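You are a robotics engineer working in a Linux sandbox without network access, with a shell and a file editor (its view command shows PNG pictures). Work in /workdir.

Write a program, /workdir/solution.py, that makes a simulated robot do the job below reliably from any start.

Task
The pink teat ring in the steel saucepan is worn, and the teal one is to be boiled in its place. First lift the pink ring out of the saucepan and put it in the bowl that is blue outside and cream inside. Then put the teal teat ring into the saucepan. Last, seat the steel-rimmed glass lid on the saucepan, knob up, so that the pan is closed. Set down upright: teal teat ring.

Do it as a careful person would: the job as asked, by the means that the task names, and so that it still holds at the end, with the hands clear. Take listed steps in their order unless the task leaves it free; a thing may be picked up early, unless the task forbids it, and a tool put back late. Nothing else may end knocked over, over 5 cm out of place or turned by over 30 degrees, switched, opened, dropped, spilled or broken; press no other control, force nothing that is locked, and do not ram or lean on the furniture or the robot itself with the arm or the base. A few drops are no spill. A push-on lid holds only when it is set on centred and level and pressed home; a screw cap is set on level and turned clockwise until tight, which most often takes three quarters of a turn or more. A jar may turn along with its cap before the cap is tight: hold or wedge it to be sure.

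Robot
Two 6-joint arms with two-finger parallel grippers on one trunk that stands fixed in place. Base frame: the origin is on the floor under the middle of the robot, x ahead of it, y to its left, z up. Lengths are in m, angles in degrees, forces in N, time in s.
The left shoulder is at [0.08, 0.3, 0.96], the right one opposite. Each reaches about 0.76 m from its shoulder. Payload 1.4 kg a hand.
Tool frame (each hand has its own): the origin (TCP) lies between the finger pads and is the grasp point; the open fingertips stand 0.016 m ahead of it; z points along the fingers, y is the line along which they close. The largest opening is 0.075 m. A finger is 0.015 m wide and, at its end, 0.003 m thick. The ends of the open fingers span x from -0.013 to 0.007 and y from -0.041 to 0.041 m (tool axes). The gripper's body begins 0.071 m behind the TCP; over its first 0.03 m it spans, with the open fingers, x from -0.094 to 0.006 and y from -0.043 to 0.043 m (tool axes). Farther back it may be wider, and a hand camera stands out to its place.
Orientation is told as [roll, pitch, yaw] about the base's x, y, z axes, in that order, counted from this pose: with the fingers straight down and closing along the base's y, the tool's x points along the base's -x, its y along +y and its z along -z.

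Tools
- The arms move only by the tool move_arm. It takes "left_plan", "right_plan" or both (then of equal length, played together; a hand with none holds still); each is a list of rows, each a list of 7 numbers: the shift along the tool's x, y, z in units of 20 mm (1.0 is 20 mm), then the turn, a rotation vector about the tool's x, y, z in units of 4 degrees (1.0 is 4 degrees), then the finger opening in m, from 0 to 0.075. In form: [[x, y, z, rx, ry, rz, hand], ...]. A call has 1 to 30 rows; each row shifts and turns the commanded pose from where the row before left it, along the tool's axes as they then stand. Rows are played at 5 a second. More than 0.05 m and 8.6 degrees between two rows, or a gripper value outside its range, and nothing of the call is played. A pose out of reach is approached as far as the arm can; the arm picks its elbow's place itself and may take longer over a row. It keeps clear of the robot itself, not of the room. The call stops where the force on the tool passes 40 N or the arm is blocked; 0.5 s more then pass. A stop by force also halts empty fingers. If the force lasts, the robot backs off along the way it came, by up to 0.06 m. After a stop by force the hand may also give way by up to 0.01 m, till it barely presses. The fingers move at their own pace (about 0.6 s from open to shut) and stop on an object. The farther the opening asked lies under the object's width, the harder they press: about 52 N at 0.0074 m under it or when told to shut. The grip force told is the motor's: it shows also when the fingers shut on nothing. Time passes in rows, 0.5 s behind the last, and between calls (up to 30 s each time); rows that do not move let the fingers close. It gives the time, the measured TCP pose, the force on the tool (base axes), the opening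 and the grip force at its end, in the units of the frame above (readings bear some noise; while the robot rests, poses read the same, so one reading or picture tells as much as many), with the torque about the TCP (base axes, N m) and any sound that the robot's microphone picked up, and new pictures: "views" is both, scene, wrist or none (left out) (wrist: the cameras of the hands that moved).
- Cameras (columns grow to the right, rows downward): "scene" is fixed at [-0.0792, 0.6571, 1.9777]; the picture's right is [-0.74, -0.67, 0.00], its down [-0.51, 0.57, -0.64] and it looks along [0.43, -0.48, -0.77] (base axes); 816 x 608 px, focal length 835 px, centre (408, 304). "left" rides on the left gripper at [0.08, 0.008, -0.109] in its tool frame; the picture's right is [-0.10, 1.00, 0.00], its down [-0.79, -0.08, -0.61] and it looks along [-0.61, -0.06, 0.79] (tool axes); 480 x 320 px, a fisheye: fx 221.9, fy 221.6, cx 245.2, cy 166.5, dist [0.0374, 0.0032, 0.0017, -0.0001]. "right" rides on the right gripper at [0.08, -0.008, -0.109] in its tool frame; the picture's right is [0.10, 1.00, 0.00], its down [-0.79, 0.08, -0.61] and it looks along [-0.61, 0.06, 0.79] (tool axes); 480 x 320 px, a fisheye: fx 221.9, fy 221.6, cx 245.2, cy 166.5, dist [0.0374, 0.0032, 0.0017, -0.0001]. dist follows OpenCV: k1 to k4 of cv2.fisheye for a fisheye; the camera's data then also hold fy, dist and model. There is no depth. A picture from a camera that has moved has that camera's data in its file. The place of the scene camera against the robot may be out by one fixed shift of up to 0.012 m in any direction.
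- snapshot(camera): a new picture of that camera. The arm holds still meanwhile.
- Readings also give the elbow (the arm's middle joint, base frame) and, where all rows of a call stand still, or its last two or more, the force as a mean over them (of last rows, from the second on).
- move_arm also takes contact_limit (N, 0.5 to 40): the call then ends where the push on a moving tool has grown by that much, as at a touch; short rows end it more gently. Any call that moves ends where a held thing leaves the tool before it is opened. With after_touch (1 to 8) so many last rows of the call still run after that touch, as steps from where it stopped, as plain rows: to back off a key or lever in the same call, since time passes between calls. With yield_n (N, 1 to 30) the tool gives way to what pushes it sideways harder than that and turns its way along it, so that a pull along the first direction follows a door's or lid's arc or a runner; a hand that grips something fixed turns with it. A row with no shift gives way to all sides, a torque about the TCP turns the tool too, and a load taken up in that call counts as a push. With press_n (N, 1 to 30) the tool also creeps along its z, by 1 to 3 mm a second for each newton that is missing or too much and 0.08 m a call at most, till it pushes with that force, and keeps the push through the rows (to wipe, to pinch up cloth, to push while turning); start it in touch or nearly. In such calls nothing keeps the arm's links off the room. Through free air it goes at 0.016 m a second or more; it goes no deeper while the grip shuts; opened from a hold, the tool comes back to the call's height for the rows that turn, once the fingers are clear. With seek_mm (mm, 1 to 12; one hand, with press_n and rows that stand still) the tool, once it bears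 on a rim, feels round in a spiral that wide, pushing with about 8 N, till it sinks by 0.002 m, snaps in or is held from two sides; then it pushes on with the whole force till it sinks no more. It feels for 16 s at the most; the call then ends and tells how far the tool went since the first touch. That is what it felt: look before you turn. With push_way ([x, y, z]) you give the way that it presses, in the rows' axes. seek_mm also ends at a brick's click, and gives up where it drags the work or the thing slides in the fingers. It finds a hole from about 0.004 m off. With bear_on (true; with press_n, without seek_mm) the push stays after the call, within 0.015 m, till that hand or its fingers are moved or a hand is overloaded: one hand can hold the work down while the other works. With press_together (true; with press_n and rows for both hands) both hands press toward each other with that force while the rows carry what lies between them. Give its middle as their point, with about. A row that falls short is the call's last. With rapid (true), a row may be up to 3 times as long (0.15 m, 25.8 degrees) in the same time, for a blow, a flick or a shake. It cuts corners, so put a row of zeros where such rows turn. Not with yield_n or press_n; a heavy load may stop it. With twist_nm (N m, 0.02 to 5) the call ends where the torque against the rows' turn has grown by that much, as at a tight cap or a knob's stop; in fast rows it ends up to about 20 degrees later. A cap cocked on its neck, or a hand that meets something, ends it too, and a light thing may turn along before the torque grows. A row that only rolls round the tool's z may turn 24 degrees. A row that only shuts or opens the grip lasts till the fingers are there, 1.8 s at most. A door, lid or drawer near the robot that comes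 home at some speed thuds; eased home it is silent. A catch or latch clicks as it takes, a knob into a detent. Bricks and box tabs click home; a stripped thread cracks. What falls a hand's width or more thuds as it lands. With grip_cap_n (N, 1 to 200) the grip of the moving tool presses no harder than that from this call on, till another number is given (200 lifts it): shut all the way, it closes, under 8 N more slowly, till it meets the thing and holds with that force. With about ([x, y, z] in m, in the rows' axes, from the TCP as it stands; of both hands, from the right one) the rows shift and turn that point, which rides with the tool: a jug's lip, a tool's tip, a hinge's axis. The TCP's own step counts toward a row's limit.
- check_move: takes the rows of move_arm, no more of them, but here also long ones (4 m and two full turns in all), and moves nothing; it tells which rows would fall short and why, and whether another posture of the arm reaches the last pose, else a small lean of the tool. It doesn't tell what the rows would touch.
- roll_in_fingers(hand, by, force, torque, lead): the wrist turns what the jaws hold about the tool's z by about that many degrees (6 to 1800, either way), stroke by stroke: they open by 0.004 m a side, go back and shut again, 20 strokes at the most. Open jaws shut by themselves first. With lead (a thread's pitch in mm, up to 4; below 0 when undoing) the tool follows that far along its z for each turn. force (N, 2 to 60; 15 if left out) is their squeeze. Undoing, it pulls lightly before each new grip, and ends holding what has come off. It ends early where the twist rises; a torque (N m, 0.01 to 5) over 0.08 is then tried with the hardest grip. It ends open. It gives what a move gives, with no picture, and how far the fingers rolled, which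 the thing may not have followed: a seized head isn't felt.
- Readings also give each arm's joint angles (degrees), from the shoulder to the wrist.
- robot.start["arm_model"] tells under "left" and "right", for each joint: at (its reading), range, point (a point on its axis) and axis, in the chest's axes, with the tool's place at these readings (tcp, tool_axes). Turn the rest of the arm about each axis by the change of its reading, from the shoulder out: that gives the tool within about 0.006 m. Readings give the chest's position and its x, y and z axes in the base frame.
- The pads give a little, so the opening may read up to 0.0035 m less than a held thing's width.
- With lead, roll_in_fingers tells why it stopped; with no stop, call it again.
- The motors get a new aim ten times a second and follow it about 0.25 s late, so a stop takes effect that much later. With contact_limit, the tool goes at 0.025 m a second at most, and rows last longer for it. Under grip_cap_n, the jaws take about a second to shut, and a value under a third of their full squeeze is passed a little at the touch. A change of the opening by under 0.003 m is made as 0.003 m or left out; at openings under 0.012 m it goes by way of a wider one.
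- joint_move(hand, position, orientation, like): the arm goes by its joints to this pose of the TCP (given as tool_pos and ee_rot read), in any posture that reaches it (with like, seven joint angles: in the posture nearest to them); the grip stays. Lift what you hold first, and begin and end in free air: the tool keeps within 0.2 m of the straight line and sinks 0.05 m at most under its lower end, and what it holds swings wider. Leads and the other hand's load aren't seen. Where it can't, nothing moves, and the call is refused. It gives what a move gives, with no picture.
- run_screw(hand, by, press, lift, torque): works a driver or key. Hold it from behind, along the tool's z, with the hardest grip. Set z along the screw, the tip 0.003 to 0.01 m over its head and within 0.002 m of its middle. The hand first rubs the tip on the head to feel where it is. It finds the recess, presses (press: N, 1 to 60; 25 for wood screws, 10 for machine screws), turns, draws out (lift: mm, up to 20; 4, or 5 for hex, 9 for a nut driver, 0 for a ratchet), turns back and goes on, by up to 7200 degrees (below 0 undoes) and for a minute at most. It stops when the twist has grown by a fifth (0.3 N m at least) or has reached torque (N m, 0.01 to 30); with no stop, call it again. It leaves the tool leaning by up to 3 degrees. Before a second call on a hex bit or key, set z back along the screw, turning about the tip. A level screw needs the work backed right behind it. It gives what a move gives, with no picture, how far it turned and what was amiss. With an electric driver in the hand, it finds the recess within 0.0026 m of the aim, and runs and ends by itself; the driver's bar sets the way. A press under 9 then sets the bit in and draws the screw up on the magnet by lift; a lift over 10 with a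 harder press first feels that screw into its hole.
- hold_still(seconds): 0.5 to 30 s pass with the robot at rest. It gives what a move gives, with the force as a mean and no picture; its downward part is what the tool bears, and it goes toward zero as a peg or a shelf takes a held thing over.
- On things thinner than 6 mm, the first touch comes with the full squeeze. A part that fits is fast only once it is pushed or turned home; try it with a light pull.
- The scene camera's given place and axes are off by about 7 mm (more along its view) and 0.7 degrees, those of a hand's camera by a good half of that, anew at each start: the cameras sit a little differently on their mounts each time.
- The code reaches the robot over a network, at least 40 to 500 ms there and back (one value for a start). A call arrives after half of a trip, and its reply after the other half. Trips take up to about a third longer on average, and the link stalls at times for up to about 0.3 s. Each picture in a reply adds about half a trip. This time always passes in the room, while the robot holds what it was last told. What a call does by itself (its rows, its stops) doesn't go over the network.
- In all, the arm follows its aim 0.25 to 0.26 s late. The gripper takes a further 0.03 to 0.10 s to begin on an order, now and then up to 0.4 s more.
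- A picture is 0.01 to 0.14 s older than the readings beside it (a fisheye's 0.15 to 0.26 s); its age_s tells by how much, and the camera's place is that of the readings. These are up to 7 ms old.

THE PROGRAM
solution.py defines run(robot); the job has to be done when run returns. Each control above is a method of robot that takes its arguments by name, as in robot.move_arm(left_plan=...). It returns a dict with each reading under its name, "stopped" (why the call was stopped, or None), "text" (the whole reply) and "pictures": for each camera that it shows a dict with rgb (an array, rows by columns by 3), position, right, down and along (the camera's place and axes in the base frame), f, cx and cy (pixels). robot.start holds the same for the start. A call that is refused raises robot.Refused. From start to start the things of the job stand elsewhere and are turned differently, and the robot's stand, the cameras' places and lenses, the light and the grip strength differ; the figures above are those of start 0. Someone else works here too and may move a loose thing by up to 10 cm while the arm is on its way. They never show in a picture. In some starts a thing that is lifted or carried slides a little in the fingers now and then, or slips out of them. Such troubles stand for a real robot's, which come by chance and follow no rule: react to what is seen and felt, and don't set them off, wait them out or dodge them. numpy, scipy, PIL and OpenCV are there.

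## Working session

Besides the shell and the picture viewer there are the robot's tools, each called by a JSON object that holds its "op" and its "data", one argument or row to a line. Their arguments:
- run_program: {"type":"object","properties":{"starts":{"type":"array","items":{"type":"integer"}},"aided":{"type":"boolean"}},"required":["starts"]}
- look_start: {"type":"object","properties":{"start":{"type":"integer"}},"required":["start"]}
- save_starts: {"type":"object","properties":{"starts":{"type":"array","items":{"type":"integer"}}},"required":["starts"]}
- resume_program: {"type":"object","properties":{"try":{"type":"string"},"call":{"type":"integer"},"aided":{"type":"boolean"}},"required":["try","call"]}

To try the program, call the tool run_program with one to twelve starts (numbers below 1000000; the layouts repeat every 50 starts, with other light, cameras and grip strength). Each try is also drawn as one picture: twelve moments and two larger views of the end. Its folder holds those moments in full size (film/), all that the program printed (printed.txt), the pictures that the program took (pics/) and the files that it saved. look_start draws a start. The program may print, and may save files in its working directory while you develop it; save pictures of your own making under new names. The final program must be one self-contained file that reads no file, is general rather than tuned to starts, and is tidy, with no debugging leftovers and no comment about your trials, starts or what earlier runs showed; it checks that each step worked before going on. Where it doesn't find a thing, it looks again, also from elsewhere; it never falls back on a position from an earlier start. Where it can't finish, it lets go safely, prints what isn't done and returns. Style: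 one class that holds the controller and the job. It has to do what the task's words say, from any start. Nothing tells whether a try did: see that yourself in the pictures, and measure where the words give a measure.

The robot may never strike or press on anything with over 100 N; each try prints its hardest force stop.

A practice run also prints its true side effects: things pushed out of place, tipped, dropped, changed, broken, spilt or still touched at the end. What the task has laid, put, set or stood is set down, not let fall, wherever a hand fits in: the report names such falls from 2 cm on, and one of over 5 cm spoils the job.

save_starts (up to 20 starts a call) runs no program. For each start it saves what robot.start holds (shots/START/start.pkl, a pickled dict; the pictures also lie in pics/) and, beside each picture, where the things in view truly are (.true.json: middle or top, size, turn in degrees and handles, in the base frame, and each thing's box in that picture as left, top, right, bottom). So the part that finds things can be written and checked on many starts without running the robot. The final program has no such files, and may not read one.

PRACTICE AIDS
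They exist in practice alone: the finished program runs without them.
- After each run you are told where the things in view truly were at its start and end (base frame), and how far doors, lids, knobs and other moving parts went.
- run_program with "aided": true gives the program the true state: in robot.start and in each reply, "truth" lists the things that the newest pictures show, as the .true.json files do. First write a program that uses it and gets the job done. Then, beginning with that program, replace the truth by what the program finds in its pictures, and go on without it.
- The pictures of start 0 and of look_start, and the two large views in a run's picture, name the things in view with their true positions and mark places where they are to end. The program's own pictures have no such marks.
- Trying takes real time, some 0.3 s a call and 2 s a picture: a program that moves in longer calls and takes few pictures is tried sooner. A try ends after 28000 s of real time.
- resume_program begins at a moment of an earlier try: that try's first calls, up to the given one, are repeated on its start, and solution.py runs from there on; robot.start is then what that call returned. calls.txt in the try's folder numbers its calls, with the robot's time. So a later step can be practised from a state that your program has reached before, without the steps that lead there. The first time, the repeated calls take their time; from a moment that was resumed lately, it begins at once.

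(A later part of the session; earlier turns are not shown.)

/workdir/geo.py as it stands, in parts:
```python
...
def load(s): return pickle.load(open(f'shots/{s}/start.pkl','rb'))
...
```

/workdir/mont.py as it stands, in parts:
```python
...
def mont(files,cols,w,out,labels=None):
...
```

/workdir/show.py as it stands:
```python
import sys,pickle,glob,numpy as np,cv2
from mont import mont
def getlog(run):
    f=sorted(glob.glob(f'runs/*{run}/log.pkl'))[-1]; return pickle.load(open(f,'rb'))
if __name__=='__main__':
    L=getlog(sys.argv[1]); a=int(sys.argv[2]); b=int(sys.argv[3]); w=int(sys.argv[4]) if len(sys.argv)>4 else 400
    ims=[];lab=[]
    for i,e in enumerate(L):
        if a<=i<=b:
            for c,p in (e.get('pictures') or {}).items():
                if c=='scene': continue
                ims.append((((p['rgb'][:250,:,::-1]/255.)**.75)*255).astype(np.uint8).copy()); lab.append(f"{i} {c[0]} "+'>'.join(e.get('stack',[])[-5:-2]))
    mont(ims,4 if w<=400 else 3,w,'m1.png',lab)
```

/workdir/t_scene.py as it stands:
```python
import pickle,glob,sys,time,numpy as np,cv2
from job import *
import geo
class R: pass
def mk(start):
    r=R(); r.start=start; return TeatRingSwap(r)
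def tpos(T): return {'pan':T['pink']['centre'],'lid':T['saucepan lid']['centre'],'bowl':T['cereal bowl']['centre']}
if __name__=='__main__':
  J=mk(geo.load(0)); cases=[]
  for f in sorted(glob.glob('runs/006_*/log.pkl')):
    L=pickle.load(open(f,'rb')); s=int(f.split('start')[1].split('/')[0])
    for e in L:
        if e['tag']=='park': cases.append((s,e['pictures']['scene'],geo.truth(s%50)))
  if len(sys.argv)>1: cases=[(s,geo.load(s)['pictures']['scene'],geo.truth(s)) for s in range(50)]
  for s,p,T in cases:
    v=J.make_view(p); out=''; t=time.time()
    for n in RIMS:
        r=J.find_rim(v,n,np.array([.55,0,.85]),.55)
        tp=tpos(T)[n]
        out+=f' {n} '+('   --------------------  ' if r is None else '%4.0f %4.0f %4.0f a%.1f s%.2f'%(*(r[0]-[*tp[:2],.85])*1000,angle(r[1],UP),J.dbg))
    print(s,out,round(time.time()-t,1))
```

```bash
cd /workdir && for s in 0 1 37 40 44; do echo "== $s"; cut -c1-160 runs/010_start$s/out.txt | head -70; done
```

```text
== 0
locate pink True s0.80 [ 10.5   0.9 -11.3]
locate pink True s0.77 [-0.1  0.4  0.3]
check pink [ 52.8 298.4 -15.1] 0.0
pink plan 0.0 42.0 0.0 cost 9.0 reach 0.0126 room 0.0146
pink 0.05 False s0.84 [ 2.2 -2.   1.2] err [-2.2  0.8  5.4]
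pink 0.018 False s0.40 [0. 0. 0.] err [-0.5 -0.6 -2.5]
pink 0.003 False s0.39 [0. 0. 0.] err [-0.5 -0.7 -3.7]
  held [ 4.2  2.7 -3. ] [1.3 0.4] s0.96 0.0115
pink release 0.0 42.0 0.0 cost 0.0 reach 0.1370 room 0.0224 off 0.6
  held [ 4.9  0.2 -2.5] [-1.2 -1.7] s0.95 0.0115
locate bowl True s0.98 [ 15.4   4.9 -13.4]
  held [ 5.1  0.3 -2.4] [-2.1 -2.7] s0.95 0.0115
locate bowl True s0.97 [-0.1 -0.3  0.4]
pink release 0.0 42.0 0.0 cost 0.0 reach 0.1363 room 0.0224 off 0.9
  held [ 4.8  0.2 -2.7] [ 0.7 -0.3] s0.96 0.0115
put 0.2 True s0.96 [-0.8  1.4 -1.1] err [-6.2 -1.7 -2.4]
  held [ 5.8  0.4 -3. ] [-0.1 -0.2] s0.95 0.0115
put 0.06 True s0.95 [-0.1 -0.4 -0.3] err [3.9 0.4 8.6]
put 0.018 False s0.00 [0. 0. 0.] err [ 0.6  0.2 -0.5]
put -0.002 False s0.00 [0. 0. 0.] err [-2.1 -0.9  0.5]
locate pink True s0.92 [-3.7  1.4  0.5]
locate pink True s0.91 [ 0.1 -0.1 -0. ]
check pink [-3.1  1.4 -0. ] 0.0
locate teal True s0.90 [ 27.  -15.9  -8.3]
locate teal True s0.91 [0. 0. 0.]
check teal [251.4 128.9  12.8] 0.0
teal plan -10.0 76.0 60.0 cost 129.4 reach 0.0160 room 0.0165
teal 0.05 True s0.94 [-4.1 12.1 -3.9] err [  6.3 -12.6   4.6]
teal 0.018 False s0.94 [0. 0. 0.] err [ 0.3 -0.2  2. ]
locate teal True s0.90 [ 7.1 -7.4  1.8]
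locate teal True s0.91 [-0.1  0.3  0.1]
check teal [254.3 133.8  10.9] 0.0
teal plan -10.0 76.0 60.0 cost 129.7 reach 0.0139 room 0.0173
teal 0.05 True s0.95 [-7.2  7.3 -1.9] err [ 7.9 -6.   1.2]
teal 0.018 False s0.95 [0. 0. 0.] err [ 1.2 -0.9 -0.9]
locate teal True s0.90 [ 7.3 -8.2  1.5]
locate teal True s0.90 [-0.3 -0.   0.4]
check teal [254.  132.9  10.8] 0.0
teal plan -10.0 76.0 60.0 cost 129.6 reach 0.0140 room 0.0172
teal 0.05 True s0.94 [-7.   7.8 -2.2] err [ 8.1 -8.3  0.4]
teal 0.018 False s0.94 [0. 0. 0.] err [0.5 0.5 0.9]
locate teal True s0.91 [ 6.8 -7.6  2.5]
locate teal True s0.90 [-0.2 -0.1  0.1]
check teal [253.7 133.   11.2] 0.0
teal plan -10.0 76.0 60.0 cost 129.5 reach 0.0143 room 0.0171
teal 0.05 True s0.94 [-6.3  7.9 -2.6] err [ 7.2 -7.9  0.8]
teal 0.018 False s0.94 [0. 0. 0.] err [1.1 0.7 1.8]
locate teal True s0.90 [ 6.3 -7.5  2.3]
locate teal True s0.90 [-0.7  0.   0.4]
check teal [252.9 133.5  11.4] 0.0
teal plan -10.0 76.0 60.0 cost 129.3 reach 0.0152 room 0.0168
teal 0.05 True s0.94 [-5.9  8.  -2.4] err [ 8.3 -6.8  4.4]
teal 0.018 False s0.94 [0. 0. 0.] err [ 0.4 -1.1  3.7]
locate teal True s0.90 [ 5.4 -8.   3.1]
locate teal True s0.90 [ 0.7  0.1 -0.5]
check teal [253.1 133.6  11.6] 0.0
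teal plan -10.0 76.0 60.0 cost 129.3 reach 0.0150 room 0.0169
teal 0.05 True s0.94 [-5.9  6.7 -2.9] err [ 6.5 -6.3  3.6]
teal 0.018 False s0.94 [0. 0. 0.] err [ 0.6 -1.5  0.6]
Traceback (most recent call last):
  File "solution.py", line 8, in run
    try: J.run()
         ~~~~~^^
  File "/workdir/job.py", line 716, in run
    self.transfer("left", "teal", "pan")
    ~~~~~~~~~~~~~^^^^^^^^^^^^^^^^^^^^^^^
  File "/workdir/job.py", line 710, in transfer
    raise RuntimeError("failed")
RuntimeError: failed

== 1
locate pink True s0.92 [ 7.8 16.5  2.8]
locate pink True s0.92 [ 0.3 -0.2  0.1]
check pink [ 65.4 310.3   8. ] 0.0
pink plan 0.0 26.0 0.0 cost 2.6 reach 0.0168 room 0.0258
pink 0.05 True s0.93 [0.1 0.1 1.3] err [-0.1  1.1 13. ]
pink 0.018 True s0.89 [-0.2 -0.1  0.3] err [0.  1.1 0.7]
pink 0.003 False s0.58 [0. 0. 0.] err [-3.7 -2.1 -7.3]
locate pink True s0.93 [ 1.  -1.2 -0.3]
check pink [ 66.3 309.1   9.3] 0.0
pink plan 0.0 26.0 0.0 cost 2.6 reach 0.0160 room 0.0258
pink 0.05 True s0.91 [28.6 -4.8  0.3] err [-28.2   5.   15.4]
locate pink True s0.92 [ 0.9 -0.4  1.2]
check pink [ 95.7 303.9  10.8] 0.0
pink plan 0.0 30.0 0.0 cost 6.3 reach 0.0136 room 0.0149
pink 0.05 True s0.92 [-1.4  0.1 -0.3] err [1.2 0.7 1.9]
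pink 0.018 False s0.71 [-0.4  0.3  0.2] err [ 0.1 -0.5  1.1]
pink 0.003 False s0.44 [0. 0. 0.] err [-3.3 -3.  -6.4]
locate pink True s0.92 [ 1.7 -0.4 -0.2]
check pink [ 95.7 303.9  10.5] 0.0
pink plan 0.0 30.0 0.0 cost 6.2 reach 0.0138 room 0.0149
pink 0.05 True s0.92 [-1.6  0.7  0. ] err [ 1.1 -0.6  7.7]
pink 0.018 False s0.80 [-0.4  0.9  0.5] err [ 1.2 -1.   1.1]
pink 0.003 False s0.39 [0. 0. 0.] err [-4.1 -3.3 -8.6]
locate pink True s0.91 [ 0.2  0.3 -0.4]
check pink [ 93.9 305.7  10.7] 0.0
pink plan 0.0 30.0 0.0 cost 6.2 reach 0.0141 room 0.0148
pink 0.05 True s0.71 [-1.7 -1.8 -0. ] err [-0.   0.4  0.3]
pink 0.018 True s0.95 [1.3 1.3 0.3] err [-1.3 -0.7  0.7]
pink 0.003 False s0.32 [0. 0. 0.] err [-3.9 -2.7 -7.5]
locate pink True s0.92 [ 1.3 -0.9 -0.3]
check pink [ 94.7 304.4  10.6] 0.0
pink plan 0.0 30.0 0.0 cost 6.2 reach 0.0142 room 0.0148
pink 0.05 True s0.73 [-1.7 -1.6  0.3] err [-0.2  0.4 -0. ]
pink 0.018 True s0.94 [1.4 1.1 0.1] err [-1.6 -1.4  0.1]
pink 0.003 False s0.43 [0. 0. 0.] err [-3.1 -1.5 -5. ]
  held [ 3.4  1.7 -3.4] [-0.2 -0.4] s0.96 0.0112
pink release 0.0 30.0 0.0 cost 0.0 reach 0.1457 room 0.0283 off 0.6
  held [ 4.8 -0.6 -4.1] [-1.7 -0.4] s0.96 0.0112
locate bowl True s0.91 [18.7  8.5 10.9]
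  held [ 4.9 -0.6 -4.1] [-2.3 -0.8] s0.95 0.0112
locate bowl True s0.93 [0.1 0.2 0.2]
pink release 0.0 30.0 0.0 cost 0.0 reach 0.1265 room 0.0282 off 0.9
  held [ 4.4 -0.3 -4.1] [-0.7 -0.3] s0.96 0.0112
put 0.2 True s0.96 [ 0.1  2.3 -1.3] err [-5.  -0.4 -1.4]
  held [ 5.1 -0.3 -4.6] [ 0.3 -0.2] s0.95 0.0112
put 0.06 True s0.96 [0.  0.2 0.4] err [0.5 0.8 3.8]
put 0.018 False s0.00 [0. 0. 0.] err [-0.  -0.6  1.1]
put -0.002 False s0.00 [0. 0. 0.] err [-2.6  0.7  1. ]
Traceback (most recent call last):
  File "solution.py", line 8, in run
    try: J.run()
         ~~~~~^^
  File "/workdir/job.py", line 714, in run
    self.transfer("right", "pink", "bowl")
    ~~~~~~~~~~~~~^^^^^^^^^^^^^^^^^^^^^^^^^
  File "/workdir/job.py", line 710, in transfer
    raise RuntimeError("failed")
RuntimeError: failed

== 37
locate pink True s0.92 [-18.4  18.8   6.5]
locate pink True s0.92 [-0.  -0.1 -0. ]
check pink [ 17.5 352.    2.4] 0.0
pink plan 0.0 36.0 0.0 cost 3.6 reach 0.0206 room 0.0191
pink 0.05 True s0.78 [ 0.5 -1.3  2.4] err [-1.2  2.  12.2]
pink 0.018 False s0.53 [0. 0. 0.] err [-0.2  1.2  1.6]
pink 0.003 False s0.50 [0. 0. 0.] err [-4.  -2.9 -8.5]
locate pink True s0.91 [1.6 0.4 0.5]
check pink [ 19.5 351.1   5.3] 0.0
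pink plan 0.0 36.0 0.0 cost 3.6 reach 0.0178 room 0.0195
pink 0.05 True s0.80 [-1.2 -1.2  0.1] err [ 0.4  1.1 14.2]
pink 0.018 False s0.58 [0. 0. 0.] err [ 0.8 -0.   2.2]
pink 0.003 False s0.51 [0. 0. 0.] err [-3.4 -3.1 -7.7]
locate pink True s0.93 [-0.   1.2  0.1]
check pink [ 18.3 351.1   5.5] 0.0
pink plan 0.0 36.0 0.0 cost 3.6 reach 0.0185 room 0.0191
pink 0.05 False s0.93 [ 0.1  0.3 -0.5] err [-2.2 -1.8 -0.8]
pink 0.018 False s0.53 [0. 0. 0.] err [-3.8 -1.4 -3.2]
pink 0.003 False s0.32 [0. 0. 0.] err [2.2 1.5 1. ]
pink 0.0 False s0.45 [0. 0. 0.] err [0.4 0.7 2.6]
  held [-0.3 -0.6 -1.4] [3.2 2.7] s0.96 0.0103
pink release 0.0 40.0 0.0 cost 0.0 reach 0.1094 room 0.0249 off 0.4
  held [ 0.  -1.  -1.5] [-0.5 -0.8] s0.95 0.0103
locate bowl True s0.87 [-15.2   1.8   8.4]
  held [ 0.  -0.9 -1.5] [-0.6 -0.4] s0.95 0.0103
locate bowl True s0.89 [-0.3 -0.2 -0.3]
pink release 0.0 40.0 0.0 cost 0.0 reach 0.1146 room 0.0246 off 0.3
  held [-0.5 -0.8 -1.2] [-1. -0.] s0.95 0.0103
put 0.2 True s0.94 [-0.5 -0.4 -1. ] err [-1.4  0.5  2.3]
  held [ 1.1 -0.8 -2.1] [ 0.9 -0.2] s0.95 0.0103
put 0.06 True s0.87 [-0.  -1.4  0.1] err [-0.1 -0.2  4.8]
put 0.018 False s0.00 [0. 0. 0.] err [ 2.  -0.4  1.1]
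put -0.002 False s0.00 [0. 0. 0.] err [-1.8  0.7  1. ]
locate pink True s0.91 [-1.9  4.1  1. ]
locate pink True s0.91 [-0.4 -0.4 -0.2]
check pink [-2.9  2.1 -0. ] 0.0
locate teal True s0.90 [-11.3  -1.2  11. ]
locate teal True s0.90 [-0.5  0.1  0.1]
check teal [235.4 130.    0.4] 0.0
teal plan -10.0 74.0 50.0 cost 126.2 reach 0.0137 room 0.0197
teal 0.05 True s0.94 [-6.4  6.6 -3.1] err [ 6.7 -8.4  3. ]
teal 0.018 False s0.94 [0. 0. 0.] err [ 2.1 -0.7  6.2]
locate teal True s0.91 [ 5.7 -2.3  4.7]
locate teal True s0.91 [-1.6  0.6  1.2]
check teal [233.1 134.9   3.2] 0.0
teal plan -10.0 74.0 50.0 cost 125.3 reach 0.0167 room 0.0195
teal 0.05 True s0.94 [-4.1  1.7 -5.7] err [ 4.3 -0.2  6.4]
teal 0.018 False s0.94 [0. 0. 0.] err [ 1.9  0.1 -1. ]
locate teal True s0.90 [ 7.3 -3.4  4. ]
locate teal True s0.90 [-0.1  0.   0. ]
check teal [236.3 133.3   1.6] 0.0
teal plan -10.0 74.0 50.0 cost 126.3 reach 0.0135 room 0.0197
teal 0.05 True s0.94 [-7.1  3.4 -4.3] err [ 8.7 -2.6  5.4]
teal 0.018 False s0.94 [0. 0. 0.] err [ 2.1 -0.4  6.9]
locate teal True s0.90 [ 6.  -2.5  5.2]
locate teal True s0.90 [-0.9  0.2  0.5]
check teal [234.3 134.4   2.9] 0.0
teal plan -10.0 74.0 50.0 cost 125.4 reach 0.0155 room 0.0197
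teal 0.05 True s0.94 [-5.4  1.9 -5.1] err [ 6.4 -2.2  6.3]
teal 0.018 False s0.94 [0. 0. 0.] err [ 0.9 -0.3 -0.7]
locate teal True s0.90 [ 7.3 -2.3  4. ]
locate teal True s0.90 [ 0.4 -0.1 -0.4]
check teal [236.6 133.8   1.4] 0.0
teal plan -10.0 74.0 50.0 cost 126.5 reach 0.0133 room 0.0197
teal 0.05 True s0.94 [-7.4  3.1 -4.1] err [ 8.4 -2.3  5.5]
teal 0.018 False s0.94 [0. 0. 0.] err [ 2.2 -0.7  5.7]
locate teal True s0.90 [ 6.9 -2.8  4.6]
locate teal True s0.89 [ 1.6 -0.7 -1.2]
check teal [237.7 133.4   0.7] 0.0
teal plan -10.0 76.0 50.0 cost 127.4 reach 0.0161 room 0.0152
== 40
locate pink True s0.70 [-18.1   9.6  13.2]
locate pink False s0.58 [-0.1  0.1  0. ]
locate pink False s0.57 [-0.1 -0.1  0.1]
locate pink False s0.60 [ 0.1  0.  -0.1]
locate pink False s0.56 [ 0.  -0.2 -0. ]
locate pink False s0.59 [ 0.1 -0.  -0.1]
locate pink False s0.57 [-0.1  0.   0.2]
locate pink False s0.62 [-0.1  0.   0. ]
Traceback (most recent call last):
  File "solution.py", line 8, in run
    try: J.run()
         ~~~~~^^
  File "/workdir/job.py", line 714, in run
    self.transfer("right", "pink", "bowl")
    ~~~~~~~~~~~~~^^^^^^^^^^^^^^^^^^^^^^^^^
  File "/workdir/job.py", line 705, in transfer
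    self.locate(hand, name)
    ~~~~~~~~~~~^^^^^^^^^^^^
  File "/workdir/job.py", line 526, in locate
    raise RuntimeError(f"the {name} was not found")
RuntimeError: the pink was not found

== 44
locate pink True s0.91 [ 21.3 -17.1  -6.8]
locate pink True s0.91 [-0.   0.1 -0.1]
check pink [ 53.1 352.4  -7. ] 0.0
pink plan 0.0 24.0 0.0 cost 2.4 reach 0.0162 room 0.0270
pink 0.05 True s0.92 [ 1.2 -3.6  1.5] err [1.5 4.4 7.7]
pink 0.018 True s0.86 [-0.1  0.1 -0. ] err [-1.9  0.1 -0.3]
pink 0.003 False s0.71 [1.2 0.6 1.3] err [-4.8 -2.3 -7.1]
locate pink True s0.91 [-3.3  0.8 -0.6]
locate pink True s0.91 [0.  0.1 0.1]
check pink [ 52.2 350.3  -4.8] 0.0
pink plan 0.0 24.0 0.0 cost 2.4 reach 0.0163 room 0.0271
pink 0.05 True s0.92 [ 0.4  0.9 -1.3] err [-1.  -0.9  7.3]
pink 0.018 False s0.85 [ 0.8 -0.2  0.3] err [-1.6 -0.  -0.3]
pink 0.003 False s0.74 [ 1.6 -0.1  1.2] err [-4.4 -1.1 -5.1]
locate pink True s0.91 [-3.3 -0.1 -0.8]
locate pink True s0.91 [ 0.1 -0.1  0.1]
check pink [ 51.7 350.8  -5.4] 0.0
pink plan 0.0 24.0 0.0 cost 2.4 reach 0.0167 room 0.0270
pink 0.05 True s0.90 [ 0.8 -0.2 -0.7] err [-3.4  0.1  0.8]
pink 0.018 False s0.83 [ 1.6 -1.   0.5] err [-3.   1.5 -1.1]
pink 0.003 False s0.67 [ 1.2 -0.1  0.9] err [-2.7 -0.2 -3.7]
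  held [ 4.1  2.6 -2.8] [2.2 1.3] s0.95 0.0105
pink release 0.0 26.0 0.0 cost 0.0 reach 0.1135 room 0.0289 off 0.2
  held [ 6.6 -0.8 -4.1] [-1.4  1. ] s0.95 0.0105
locate bowl True s0.97 [16.2 -8.3 -6.1]
  held [ 6.6 -0.8 -4.1] [-2.3  0.4] s0.94 0.0105
locate bowl True s0.97 [ 0.   0.1 -0.2]
pink release 0.0 24.0 0.0 cost 0.0 reach 0.0997 room 0.0297 off 1.3
  held [ 7.4 -0.8 -4.5] [ 0.5 -0.2] s0.95 0.0105
put 0.2 True s0.97 [ 0.1 -0.3  0.9] err [-2.6  1.3  2.2]
  held [ 7.9 -1.1 -4.7] [ 0.5 -0.7] s0.94 0.0105
put 0.06 True s0.88 [ 1.1 -1.9 -0.4] err [ 1.5 -0.2  4.2]
put 0.018 False s0.00 [0. 0. 0.] err [-0.6  0.8  0.3]
put -0.002 False s0.00 [0. 0. 0.] err [-3.5  0.9  0.4]
locate pink True s0.89 [-5.4  5.5  0.7]
locate pink True s0.90 [-0.   0.3  0. ]
check pink [-4.4  3.1 -0. ] 0.0
locate teal True s0.91 [ 30.4 -10.9   4.9]
locate teal True s0.91 [-0.6  0.2  0.6]
check teal [225.  139.6  12.4] 0.0
teal plan 0.0 60.0 -10.0 cost 111.9 reach 0.0121 room 0.0176
teal 0.05 True s0.94 [-6.2 -7.4 -1.8] err [9.1 3.3 6.6]
teal 0.018 False s0.94 [0. 0. 0.] err [2.  1.9 5.9]
locate teal True s0.91 [6.1 6.8 2.2]
locate teal True s0.91 [ 0.5 -0.1 -0.4]
check teal [225.4 138.9  12.4] 0.0
teal plan 10.0 62.0 0.0 cost 112.5 reach 0.0151 room 0.0136
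teal 0.05 True s0.94 [-9.  -8.1 -0.6] err [11.7  5.9  7. ]
teal 0.018 False s0.94 [0. 0. 0.] err [1.4 1.1 2.8]
locate teal True s0.91 [10.4  9.9 -0.3]
locate teal True s0.91 [-0.2  0.   0.1]
check teal [226.6 140.6  11.5] 0.0
teal plan -10.0 62.0 10.0 cost 112.0 reach 0.0166 room 0.0158
teal 0.05 True s0.95 [-9.1 -7.6 -1.8] err [ 8.3  9.9 10.5]
teal 0.018 False s0.95 [0. 0. 0.] err [1.5 2.  0.9]
locate teal True s0.91 [8.  5.  1.9]
locate teal True s0.91 [0.1 0.1 0.3]
check teal [225.6 138.1  11.9] 0.0
teal plan -10.0 62.0 10.0 cost 112.2 reach 0.0168 room 0.0156
teal 0.05 True s0.95 [-8.9 -4.9 -2.2] err [11.1  3.5  8.6]
teal 0.018 False s0.95 [0. 0. 0.] err [1.6 2.3 2. ]
locate teal True s0.91 [8.3 5.2 2.4]
locate teal True s0.91 [ 0.3  0.  -0.3]
check teal [225.3 138.5  11.9] 0.0
teal plan 0.0 60.0 -10.0 cost 112.4 reach 0.0116 room 0.0182
teal 0.05 True s0.94 [-7.2 -5.9 -0.8] err [11.1  7.8  9. ]
teal 0.018 False s0.94 [0. 0. 0.] err [1.7 2.3 1.4]
locate teal True s0.91 [5.7 5.8 2.7]
locate teal True s0.91 [ 0.4 -0.1 -0.4]
check teal [224.2 138.4  13.4] 0.0
```

```bash
cd /workdir && cat runs/009_start49/out.txt | cut -c1-160; cat tab2.py; python tab2.py 2>&1 | head -60
```

```text
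locate pink True s0.91 [ 13.2  -7.5 -19.7]
locate pink True s0.91 [ 0.1 -3.9 -4.8]
locate pink True s0.92 [3.1 2.1 8.8]
locate pink True s0.91 [-0.   0.1 -0. ]
pink plan 0.0 28.0 0.0 cost 2.8 reach 0.0159 room 0.0244
pink 0.06 True s0.92 [-0.7 -0.5 -1.6] err [ 1.4 -2.4 11.8]
pink 0.025 True s0.83 [-1.5 -0.   0.3] err [ 0.5 -2.3 -0.7]
pink 0.0 False s0.40 [0. 0. 0.] err [2.6 1.2 2.7]
  held [-3.8 -2.9  5.9] [0.7 0.6] s0.96 0.0197
pink release 0.0 28.0 0.0 cost 0.0 reach 0.1242 room 0.0292 off 0.2
  held [-5.5 -0.9  6.3] [-1.2  0.4] s0.95 0.0197
locate bowl True s0.98 [ 12.8   7.3 -12.3]
  held [-5.6 -0.9  6.3] [-2.1  0.6] s0.95 0.0197
locate bowl True s0.98 [-0.2 -0.5 -0.1]
pink release 0.0 26.0 0.0 cost 0.0 reach 0.1178 room 0.0294 off 1.1
  held [-4.  -0.9  5.4] [ 0.  -0.2] s0.95 0.0197
put None True s0.96 [0.5 0.6 0.2] err [-0.4  0.   8.7]
  held [-1.9 -0.4  4. ] [ 1.5 -0.1] s0.95 0.0197
put 0.06 True s0.93 [ 0.   1.5 -0.3] err [-1.6 -0.5 -0.9]
  held [-2.3 -0.7  4.2] [ 0.1 -0.6] s0.95 0.0197
put 0.02 True s0.91 [-0.5  1.3  0.2] err [ 0.8  0.3 -1.8]
  held [-1.7 -1.   4.3] [ 0.8 -0.7] s0.94 0.0197
put -0.002 True s0.87 [ 0.  -0.4 -0.1] err [0.5 0.8 2.6]
locate pink True s0.88 [-0.  -1.1  0.5]
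final [ 0.4  1.4 10.9]
locate teal True s0.90 [  9.3  -3.9 -16.6]
locate teal True s0.90 [ 0.6 -0.1 -0.6]
teal plan 0.0 34.0 0.0 cost 3.4 reach 0.0169 room 0.0506
teal 0.06 True s0.91 [ 1.  -2.4  2.2] err [-0.2  1.   4.1]
teal 0.025 True s0.85 [ 0.1 -0.8  0.4] err [-0.4  1.6  0.1]
teal 0.0 True s0.83 [ 0.5 -0.9 -0. ] err [-4.7  2.3 -7.8]
teal 0.06 True s0.87 [-0.5  1.8  0.6] err [  4.3  -5.1 -13.6]
teal 0.025 True s0.88 [ 0.4  1.9 -1.2] err [-0.4 -4.1 17.9]
teal 0.0 True s0.84 [ 0.7 -0.4  0.6] err [-1.5 -0.2  0.6]
  held [ 0.2 -0.3 -2.6] [ 5.1 -1. ] s0.95 0.0101
teal release 0.0 38.0 0.0 cost 0.0 reach 0.0777 room 0.0185 off 0.9
  held [ 1.5 -1.5 -3.1] [ 0.4 -2. ] s0.94 0.0101
locate pan True s1.00 [-4.6  7.1  3.7]
  held [ 1.8 -1.6 -3.2] [ 0.  -0.8] s0.94 0.0101
locate pan True s1.00 [ 0.  -0.  -0.1]
teal release 0.0 38.0 0.0 cost 0.0 reach 0.0812 room 0.0186 off 1.4
  held [ 0.1 -0.9 -2.3] [-2.   0.3] s0.95 0.0099
put None True s0.99 [ 1.6  1.3 -0.7] err [-4.   0.1  4.1]
  held [ 5.3 -4.3 -5. ] [ 2.6 -0.3] s0.89 0.0099
put 0.06 True s0.93 [-0.6 -1.1  0.8] err [ 3.3 -1.8  3.3]
  held not seen
put 0.02 False s0.50 [0. 0. 0.] err [ 1.7 -0.   1.5]
  held not seen
put -0.002 False s0.50 [0. 0. 0.] err [1.3 0.2 2.4]
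locate teal True s0.80 [-1.3  4.7 -0.2]
locate teal True s0.80 [ 0.1 -0.2  0.2]
final [0.4 4.8 4.9]
locate lid True s0.86 [15.3  3.5 -7.1]
locate lid True s0.84 [ 0.   0.2 -0.1]
lid plan 0.0 30.0 0.0 cost 3.0 reach 0.1284 room 0.0562
lid 0.06 True s0.72 [-19.4 -88.9   0.1] err [20.7 90.1  4.1]
locate lid True s0.92 [-2.6 -0.3  0.1]
lid plan 0.0 30.0 0.0 cost 3.0 reach 0.1413 room 0.0562
lid 0.06 True s0.70 [ 0.1  1.2 -0.5] err [-2.   0.1  5. ]
lid 0.025 True s0.70 [ 1.3 -0.5  1.2] err [-0.9  0.3 -0.5]
lid 0.0 True s0.70 [ 0.1 -0.2  0.2] err [-1.5  0.9 -4.2]
  held [-0.4  0.2  4.5] [ 1.2 -0. ] s0.77 0.0398
lid release 0.0 28.0 0.0 cost 0.7 reach 0.0124 room 0.0592 off 0.4
  held [ 0.1 -0.   4.4] [-0.6 -1. ] s0.66 0.0398
locate pan True s0.90 [-0.5  0.4  0.2]
lid release 0.0 28.0 0.0 cost 0.4 reach 0.0127 room 0.0593 off 0.4
  held [0.4 0.  4.4] [ 0.9 -0.8] s0.63 0.0398
put None True s0.88 [0.  1.1 0.3] err [-2.   0.8 -1.6]
  held [ 0.3 -0.1  4.6] [-0.4 -0.1] s0.66 0.0398
put 0.035 True s0.87 [ 1.1 -0.5  0.1] err [ 2.  -2.6 -2.3]
  held [0.2 0.1 4.7] [ 0.5 -0.4] s0.64 0.0398
put 0.018 True s0.51 [-8.   9.1 -8.5] err [-0.1 -1.2 -5.7]
  held [0.3 0.1 4.9] [ 5.3 -2.7] s0.60 0.0398
put -0.003 False s0.50 [0. 0. 0.] err [ 7.3 -6.2 18.3]
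locate lid True s0.82 [ 6.7 -6.   7.7]
locate lid True s0.82 [-0.  -0.1  0.1]
final [ 6.7 -6.1 91.2]
import json,pickle,glob,numpy as np,sys
for s in sorted(int(x.split('/')[1]) for x in glob.glob('shots/*')):
    d=pickle.load(open(f'shots/{s}/start.pkl','rb'))
    T={}
    for c in ['scene','left','right']:
      for x in json.load(open(f'shots/{s}/pics/000_{c}.true.json'))['things']:
        n=x['name']
        if n=='teat ring': n='pink' if x['centre'][2]>0.879 else 'teal'
        T[n]=x
    f=lambda n: ('%.2f %5.2f'%tuple(T[n]['centre'][:2]) if n in T else '    --    ')
    p=d['pictures']['scene']
    print('%2d'%s,'pink',f('pink'),'teal',f('teal'),'lid',f('saucepan lid'),'bowl',f('cereal bowl'),'panyaw',T['saucepan']['yaw'],'L %.2f %.2f'%tuple(d['left_tool_pos'][:2]),'R %.2f %.2f'%tuple(d['right_tool_pos'][:2]),np.round(p['position'],1),int(p['f']))
 0 pink 0.55  0.08 teal 0.80  0.22 lid 0.62  0.32 bowl 0.51 -0.22 panyaw 0.0 L 0.40 0.30 R 0.31 -0.30 [-0.1  0.7  2. ] 835
 1 pink 0.50 -0.02 teal 0.68  0.26 lid 0.48  0.28 bowl 0.45 -0.31 panyaw 0.0 L 0.40 0.30 R 0.31 -0.30 [ 0.9 -0.4  1.8] 679
 2 pink 0.50  0.08 teal 0.70  0.28 lid 0.53  0.29 bowl 0.47 -0.20 panyaw 0.0 L 0.40 0.30 R 0.31 -0.30 [0.8 0.7 1.6] 709
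 3 pink 0.50  0.08 teal 0.70  0.23 lid 0.45  0.34 bowl 0.45 -0.25 panyaw 0.0 L 0.31 0.30 R 0.31 -0.30 [0.5 0.8 1.6] 625
 4 pink 0.50  0.03 teal 0.70  0.26 lid 0.47  0.37 bowl 0.46 -0.20 panyaw 0.0 L 0.31 0.30 R 0.31 -0.30 [0.1 0.5 1.8] 618
 5 pink 0.55  0.08 teal 0.72  0.25 lid 0.55  0.37 bowl 0.47 -0.27 panyaw 0.0 L 0.40 0.30 R 0.31 -0.30 [0.6 0.6 1.8] 567
 6 pink 0.50  0.08 teal 0.70  0.33 lid 0.47  0.42 bowl 0.42 -0.24 panyaw 0.0 L 0.40 0.30 R 0.40 -0.30 [-0.   0.7  2.1] 835
 7 pink 0.55 -0.02 teal 0.73  0.21 lid 0.48  0.23 bowl 0.48 -0.29 panyaw 0.0 L 0.40 0.30 R 0.30 -0.30 [ 0.3 -0.6  1.6] 674
 8 pink 0.50 -0.02 teal 0.72  0.12 lid 0.50  0.25 bowl 0.47 -0.30 panyaw 0.0 L 0.40 0.30 R 0.31 -0.30 [ 0.2 -0.8  1.9] 835
 9 pink 0.50  0.08 teal 0.74  0.25 lid 0.57  0.40 bowl 0.46 -0.21 panyaw 0.0 L 0.39 0.30 R 0.31 -0.30 [0.6 0.9 2. ] 804
10 pink 0.50  0.08 teal 0.64  0.25 lid 0.41  0.31 bowl 0.40 -0.24 panyaw 0.0 L 0.31 0.30 R 0.40 -0.30 [0.4 0.7 1.6] 622
11 pink 0.50  0.03 teal 0.68  0.25 lid 0.46  0.27 bowl 0.45 -0.20 panyaw 0.0 L 0.31 0.30 R 0.31 -0.30 [ 0.4 -0.5  1.7] 671
12 pink 0.50 -0.02 teal 0.69  0.14 lid 0.42  0.22 bowl 0.42 -0.23 panyaw 0.0 L 0.31 0.30 R 0.38 -0.41 [ 0.8 -0.6  1.6] 835
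13 pink 0.55  0.03 teal 0.78  0.23 lid 0.55  0.35 bowl 0.54 -0.34 panyaw 0.0 L 0.39 0.30 R 0.40 -0.30 [ 0.9 -0.9  1.9] 835
14 pink 0.50  0.03 teal 0.61  0.18 lid 0.45  0.35 bowl 0.40 -0.19 panyaw 0.0 L 0.31 0.30 R 0.50 -0.30 [0.1 1.  2.3] 835
15 pink 0.50 -0.02 teal 0.58  0.13 lid 0.43  0.30 bowl 0.46 -0.29 panyaw 0.0 L 0.30 0.30 R 0.31 -0.30 [0.7 0.8 1.5] 730
16 pink 0.50 -0.02 teal 0.69  0.11 lid 0.57  0.29 bowl 0.41 -0.28 panyaw 0.0 L 0.40 0.30 R 0.50 -0.30 [0.7 0.7 1.5] 664
17 pink 0.55 -0.02 teal 0.76  0.12 lid 0.64  0.29 bowl 0.49 -0.27 panyaw 0.0 L 0.40 0.30 R 0.31 -0.30 [0.3 0.6 1.6] 659
18 pink 0.55  0.08 teal 0.59  0.27 lid 0.56  0.44 bowl 0.50 -0.20 panyaw 0.0 L 0.40 0.30 R 0.31 -0.30 [0.8 0.7 1.7] 657
19 pink 0.50  0.03 teal 0.73  0.26 lid 0.40  0.25 bowl 0.44 -0.27 panyaw 0.0 L 0.30 0.30 R 0.31 -0.30 [ 0.4 -0.7  1.6] 644
20 pink 0.50 -0.02 teal 0.67  0.18 lid 0.45  0.29 bowl 0.45 -0.21 panyaw 0.0 L 0.39 0.30 R 0.31 -0.30 [ 0.7 -0.6  1.6] 791
21 pink 0.55  0.03 teal 0.74  0.22 lid 0.48  0.31 bowl 0.44 -0.20 panyaw 0.0 L 0.40 0.30 R 0.31 -0.30 [0.6 0.6 1.7] 659
22 pink 0.50  0.03 teal 0.73  0.18 lid 0.42  0.28 bowl 0.44 -0.23 panyaw 0.0 L 0.31 0.30 R 0.30 -0.30 [0.6 0.7 1.6] 677
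23 pink 0.50  0.03 teal 0.71  0.21 lid 0.42  0.27 bowl 0.46 -0.21 panyaw 0.0 L 0.31 0.30 R 0.31 -0.30 [ 0.7 -0.5  1.7] 726
24 pink 0.55  0.03 teal 0.78  0.22 lid 0.55  0.37 bowl 0.48 -0.20 panyaw 0.0 L 0.40 0.30 R 0.31 -0.30 [1.  0.7 1.5] 828
25 pink 0.50 -0.07 teal 0.69  0.08 lid 0.42  0.26 bowl 0.50 -0.32 panyaw 0.0 L 0.31 0.30 R 0.31 -0.30 [0.8 0.7 1.6] 835
26 pink 0.50 -0.02 teal 0.66  0.21 lid 0.41  0.24 bowl 0.50 -0.33 panyaw 0.0 L 0.30 0.30 R 0.31 -0.30 [ 0.7 -0.6  1.7] 670
27 pink 0.50  0.03 teal 0.70  0.19 lid 0.45  0.34 bowl 0.44 -0.20 panyaw 0.0 L 0.30 0.30 R 0.31 -0.30 [0.6 0.6 1.7] 643
28 pink 0.50  0.03 teal 0.73  0.24 lid 0.49  0.38 bowl 0.44 -0.17 panyaw 0.0 L 0.40 0.30 R 0.31 -0.30 [0.7 0.7 1.7] 649
29 pink 0.50  0.03 teal 0.71  0.26 lid 0.41  0.29 bowl 0.49 -0.30 panyaw 0.0 L 0.31 0.30 R 0.31 -0.30 [ 0.3 -0.6  1.7] 639
30 pink 0.50 -0.02 teal 0.69  0.16 lid 0.42  0.21 bowl 0.46 -0.25 panyaw 0.0 L 0.31 0.30 R 0.31 -0.30 [0.7 0.5 1.7] 716
31 pink 0.55  0.03 teal 0.66  0.23 lid 0.47  0.32 bowl 0.51 -0.21 panyaw 0.0 L 0.40 0.30 R 0.31 -0.30 [0.9 0.4 1.8] 764
32 pink 0.55 -0.02 teal 0.78  0.18 lid 0.48  0.29 bowl 0.46 -0.23 panyaw 0.0 L 0.40 0.30 R 0.31 -0.30 [ 0.3 -0.6  1.6] 715
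33 pink 0.50  0.03 teal 0.68  0.28 lid 0.50  0.29 bowl 0.40 -0.21 panyaw 0.0 L 0.40 0.30 R 0.50 -0.30 [ 0.9 -0.4  1.7] 696
34 pink 0.55  0.03 teal 0.76  0.17 lid 0.55  0.32 bowl 0.44 -0.18 panyaw 0.0 L 0.40 0.30 R 0.31 -0.30 [0.1 0.5 1.7] 740
35 pink 0.50 -0.02 teal 0.73  0.21 lid 0.47  0.30 bowl 0.45 -0.31 panyaw 0.0 L 0.40 0.30 R 0.31 -0.30 [-0.1 -0.9  2.3] 835
36 pink 0.50  0.03 teal 0.69  0.30 lid 0.54  0.34 bowl 0.43 -0.28 panyaw 0.0 L 0.40 0.30 R 0.30 -0.25 [ 0.1 -0.6  1.6] 614
37 pink 0.55 -0.02 teal 0.78  0.13 lid 0.56  0.29 bowl 0.51 -0.36 panyaw 0.0 L 0.40 0.30 R 0.31 -0.30 [0.4 0.6 1.6] 558
38 pink 0.55  0.08 teal 0.79  0.21 lid 0.52  0.43 bowl 0.52 -0.15 panyaw 0.0 L 0.40 0.30 R 0.40 -0.30 [0.1 0.4 1.8] 668
39 pink 0.50  0.03 teal 0.70  0.16 lid 0.58  0.34 bowl 0.49 -0.26 panyaw 0.0 L 0.40 0.30 R 0.30 -0.30 [ 0.8 -0.6  1.6] 696
40 pink 0.60  0.03 teal 0.71  0.29 lid 0.50  0.35 bowl 0.57 -0.28 panyaw 0.0 L 0.40 0.30 R 0.40 -0.30 [0.3 0.5 1.8] 567
41 pink 0.50  0.03 teal 0.76  0.17 lid 0.57  0.38 bowl 0.49 -0.18 panyaw 0.0 L 0.40 0.30 R 0.31 -0.30 [0.7 0.7 1.8] 620
42 pink 0.55  0.08 teal 0.70  0.32 lid 0.52  0.36 bowl 0.47 -0.26 panyaw 0.0 L 0.40 0.30 R 0.31 -0.30 [0.6 0.9 2. ] 827
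43 pink 0.55  0.03 teal 0.71  0.21 lid 0.50  0.37 bowl 0.44 -0.22 panyaw 0.0 L 0.40 0.30 R 0.31 -0.30 [0.7 0.8 1.6] 639
44 pink 0.50 -0.02 teal 0.72  0.12 lid 0.52  0.21 bowl 0.47 -0.39 panyaw 0.0 L 0.40 0.30 R 0.30 -0.30 [ 0.2 -0.6  1.6] 661
45 pink 0.50  0.03 teal 0.62  0.23 lid 0.44  0.37 bowl 0.46 -0.29 panyaw 0.0 L 0.31 0.30 R 0.31 -0.30 [0.8 0.8 1.5] 776
46 pink 0.50 -0.02 teal 0.68  0.21 lid 0.45  0.29 bowl 0.38 -0.21 panyaw 0.0 L 0.30 0.30 R 0.50 -0.30 [0.4 0.5 1.8] 629
47 pink 0.55  0.03 teal 0.76  0.22 lid 0.60  0.35 bowl 0.47 -0.31 panyaw 0.0 L 0.40 0.30 R 0.31 -0.30 [ 0.8 -0.6  1.7] 653
48 pink 0.50  0.03 teal 0.69  0.20 lid 0.52  0.26 bowl 0.44 -0.33 panyaw 0.0 L 0.40 0.30 R 0.31 -0.30 [ 0.  -0.5  1.6] 656
49 pink 0.50  0.03 teal 0.65  0.26 lid 0.47  0.34 bowl 0.45 -0.21 panyaw 0.0 L 0.31 0.30 R 0.30 -0.30 [0.7 0.8 1.5] 718
50 pink 0.55  0.08 teal 0.80  0.22 lid 0.62  0.32 bowl 0.51 -0.22 panyaw 0.0 L 0.40 0.30 R 0.31 -0.30 [ 0.4 -0.6  1.6] 726
51 pink 0.50 -0.02 teal 0.68  0.26 lid 0.48  0.28 bowl 0.45 -0.31 panyaw 0.0 L 0.40 0.30 R 0.31 -0.30 [ 0.8 -0.6  1.6] 703
52 pink 0.50  0.08 teal 0.70  0.28 lid 0.53  0.29 bowl 0.47 -0.20 panyaw 0.0 L 0.40 0.30 R 0.31 -0.30 [ 0.9 -0.4  1.7] 726
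53 pink 0.50  0.08 teal 0.70  0.23 lid 0.45  0.34 bowl 0.45 -0.25 panyaw 0.0 L 0.31 0.30 R 0.31 -0.30 [0.8 0.7 1.6] 737
54 pink 0.50  0.03 teal 0.70  0.26 lid 0.47  0.37 bowl 0.46 -0.20 panyaw 0.0 L 0.31 0.30 R 0.30 -0.30 [0.9 0.6 1.7] 713
55 pink 0.55  0.08 teal 0.72  0.25 lid 0.55  0.37 bowl 0.47 -0.27 panyaw 0.0 L 0.40 0.30 R 0.31 -0.30 [0.6 0.9 1.5] 653
57 pink 0.55 -0.02 teal 0.73  0.21 lid 0.48  0.23 bowl 0.48 -0.29 panyaw 0.0 L 0.40 0.30 R 0.30 -0.30 [ 0.5 -0.6  1.7] 616
58 pink 0.50 -0.02 teal 0.72  0.12 lid 0.50  0.25 bowl 0.47 -0.30 panyaw 0.0 L 0.40 0.30 R 0.31 -0.30 [0.7 0.7 1.5] 687
59 pink 0.50  0.08 teal 0.74  0.25 lid 0.57  0.40 bowl 0.46 -0.21 panyaw 0.0 L 0.39 0.30 R 0.31 -0.30 [ 0.6 -0.6  1.6] 667
```

```bash
cd /workdir && python -c "
import pickle
d=pickle.load(open('shots/0/start.pkl','rb'))
import json
print(json.dumps(d['arm_model']['left']))
"; cat t_plan.py; cat geo.py mont.py; ls runs/010_start0 runs/010_start0/film
```

```text
{"at": [0.25, 26.64, 0.0, 93.35, 59.64, 90.46, -0.27], "range": [[-148.0, 173.0], [-88.0, 118.0], [0.0, 0.0], [2.0, 175.0], [-88.0, 88.0], [2.0, 178.0], [-118.0, 118.0]], "point": [[0.06, 0.3, -0.0409], [0.08, 0.2999, 0.0], [0.08, 0.2999, 0.0], [0.1984, 0.2994, 0.236], [0.4406, 0.2983, 0.1655], [0.4805, 0.2982, 0.0918], [0.4413, 0.2986, 0.0562]], "axis": [[0.0, 0.0, -1.0], [0.0043, 1.0, 0.0], [0.0, 0.0, 0.0], [0.0043, 1.0, 0.0], [0.0043, 1.0, 0.0], [1.0, -0.0043, 0.0065], [-0.0065, -0.008, 0.9999]], "slides": [false, false, false, false, false, false, false], "tcp": [0.3981, 0.3001, -0.0751], "tool_axes": [[-0.9999, 0.009, -0.0065], [0.0089, 0.9999, 0.008], [0.0065, 0.008, -0.9999]]}
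from t_scene import *
for s in [0,37,38,32,13,17,24,34,41,47,40,15,44,16,1]:
    J=mk(geo.load(s)); T=geo.truth(s); P=tpos(T); P['teal']=T['teal']['centre']
    J.place={n:np.r_[p[:2],.85] for n,p in P.items()}; print(s)
    t=time.time(); J.plan_grasp('left','teal','pan')
    if s in(0,40,17,44):
        J.place['pink']=J.place['pan']+[0,0,.005]; J.plan_grasp('right','pink','bowl'); del J.place['pink'],J.place['teal']; J.plan_grasp('left','lid','pan')
print(time.time()-t)
import pickle,json,numpy as np,cv2
from scipy.spatial.transform import Rotation as Rot
R0=np.diag([-1.,1,-1])
def load(s): return pickle.load(open(f'shots/{s}/start.pkl','rb'))
def truth(s):
    T={}
    for c in ['left','right','scene']:
      for x in json.load(open(f'shots/{s}/pics/000_{c}.true.json'))['things']:
        n=x['name']
        if n=='teat ring': n='pink' if x['centre'][2]>0.879 else 'teal'
        T[n]=x
    return T
def rot(e): return Rot.from_euler('xyz',e,degrees=True).as_matrix()@R0
def proj(p,X):
    X=np.asarray(X,float)
    d=X-p['position']; x=d@p['right']; y=d@p['down']; z=d@p['along']
    if p.get('model')=='fisheye':
        r=np.hypot(x,y)+1e-12; t=np.arctan2(r,z); k=p['dist']
        td=t*(1+k[0]*t**2+k[1]*t**4+k[2]*t**6+k[3]*t**8)
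        return np.stack([p['f']*td*x/r+p['cx'],p['fy']*td*y/r+p['cy']],-1)
    return np.stack([p['f']*x/z+p['cx'],p['f']*y/z+p['cy']],-1)
def crop(im,c,h,scale,gamma=1):
    M=np.array([[scale,0,-(c[0]-h)*scale],[0,scale,-(c[1]-h)*scale]])
    o=cv2.warpAffine(im,M,(int(2*h*scale),int(2*h*scale)),flags=cv2.INTER_CUBIC)
    return ((o/255.)**gamma*255).astype(np.uint8)
import sys,cv2,numpy as np
def mont(files,cols,w,out,labels=None):
    ims=[]
    for i,f in enumerate(files):
        im=cv2.imread(f) if isinstance(f,str) else f
        h=int(im.shape[0]*w/im.shape[1])
        im=cv2.resize(im,(w,h),interpolation=cv2.INTER_AREA if w<im.shape[1] else cv2.INTER_CUBIC)
        if labels is not None: cv2.putText(im,str(labels[i]),(4,16),cv2.FONT_HERSHEY_SIMPLEX,0.5,(0,255,255),1)
        ims.append(im)
    H=max(i.shape[0] for i in ims)
    ims=[np.pad(i,((0,H-i.shape[0]),(0,0),(0,0))) for i in ims]
    while len(ims)%cols: ims.append(np.zeros_like(ims[0]))
    cv2.imwrite(out,np.vstack([np.hstack(ims[i:i+cols]) for i in range(0,len(ims),cols)]))
if __name__=='__main__':
    ss=sys.argv[1:]
    mont([f'shots/{s}/pics/000_scene.png' for s in ss],3,612,'m.png',ss)
runs/010_start0:
calls.txt
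film
film.png
log.pkl
out.txt
pics
printed.txt
solution.py

runs/010_start0/film:
00_0s.png
01_13s.png
02_24s.png
03_42s.png
04_54s.png
05_73s.png
06_85s.png
07_104s.png
08_118s.png
09_140s.png
10_158s.png
11_184s.png
```

```bash
cd /workdir && python - <<'E'
from show import *
L=getlog('010_start0')
for i,e in enumerate(L):
    if e.get('pictures'): print(i,list(e['pictures']),'>'.join(e.get('stack',[])[-6:-1]))
E
python - <<'E'
import cv2,glob
from mont import mont
fs=sorted(glob.glob('/workdir/runs/010_start0/film/*'))
print(cv2.imread(fs[0]).shape)
mont(fs[6:12],3,600,'/workdir/m1.png')
E
```

```text
0 ['scene', 'right', 'left'] 
5 ['scene'] run>prepare>survey
7 ['left'] run>prepare>fit_mount>look
10 ['right'] run>prepare>fit_mount>look
14 ['right'] run>transfer>locate>see>look
15 ['right'] run>transfer>locate>see>look
18 ['right'] transfer>pick>approach>see>look
20 ['right'] transfer>pick>approach>see>look
22 ['right'] transfer>pick>approach>see>look
25 ['right'] run>transfer>pick>look
27 ['right'] transfer>put>locate>see>look
28 ['right'] transfer>put>locate>see>look
30 ['right'] transfer>put>lower>see>look
32 ['right'] transfer>put>lower>see>look
38 ['right'] run>transfer>locate>see>look
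39 ['right'] run>transfer>locate>see>look
43 ['left'] run>transfer>locate>see>look
44 ['left'] run>transfer>locate>see>look
47 ['left'] transfer>pick>approach>see>look
49 ['left'] transfer>pick>approach>see>look
53 ['left'] run>transfer>locate>see>look
54 ['left'] run>transfer>locate>see>look
57 ['left'] transfer>pick>approach>see>look
59 ['left'] transfer>pick>approach>see>look
63 ['left'] run>transfer>locate>see>look
64 ['left'] run>transfer>locate>see>look
67 ['left'] transfer>pick>approach>see>look
69 ['left'] transfer>pick>approach>see>look
73 ['left'] run>transfer>locate>see>look
74 ['left'] run>transfer>locate>see>look
77 ['left'] transfer>pick>approach>see>look
79 ['left'] transfer>pick>approach>see>look
83 ['left'] run>transfer>locate>see>look
84 ['left'] run>transfer>locate>see>look
87 ['left'] transfer>pick>approach>see>look
89 ['left'] transfer>pick>approach>see>look
93 ['left'] run>transfer>locate>see>look
94 ['left'] run>transfer>locate>see>look
97 ['left'] transfer>pick>approach>see>look
99 ['left'] transfer>pick>approach>see>look
(400, 640, 3)
```

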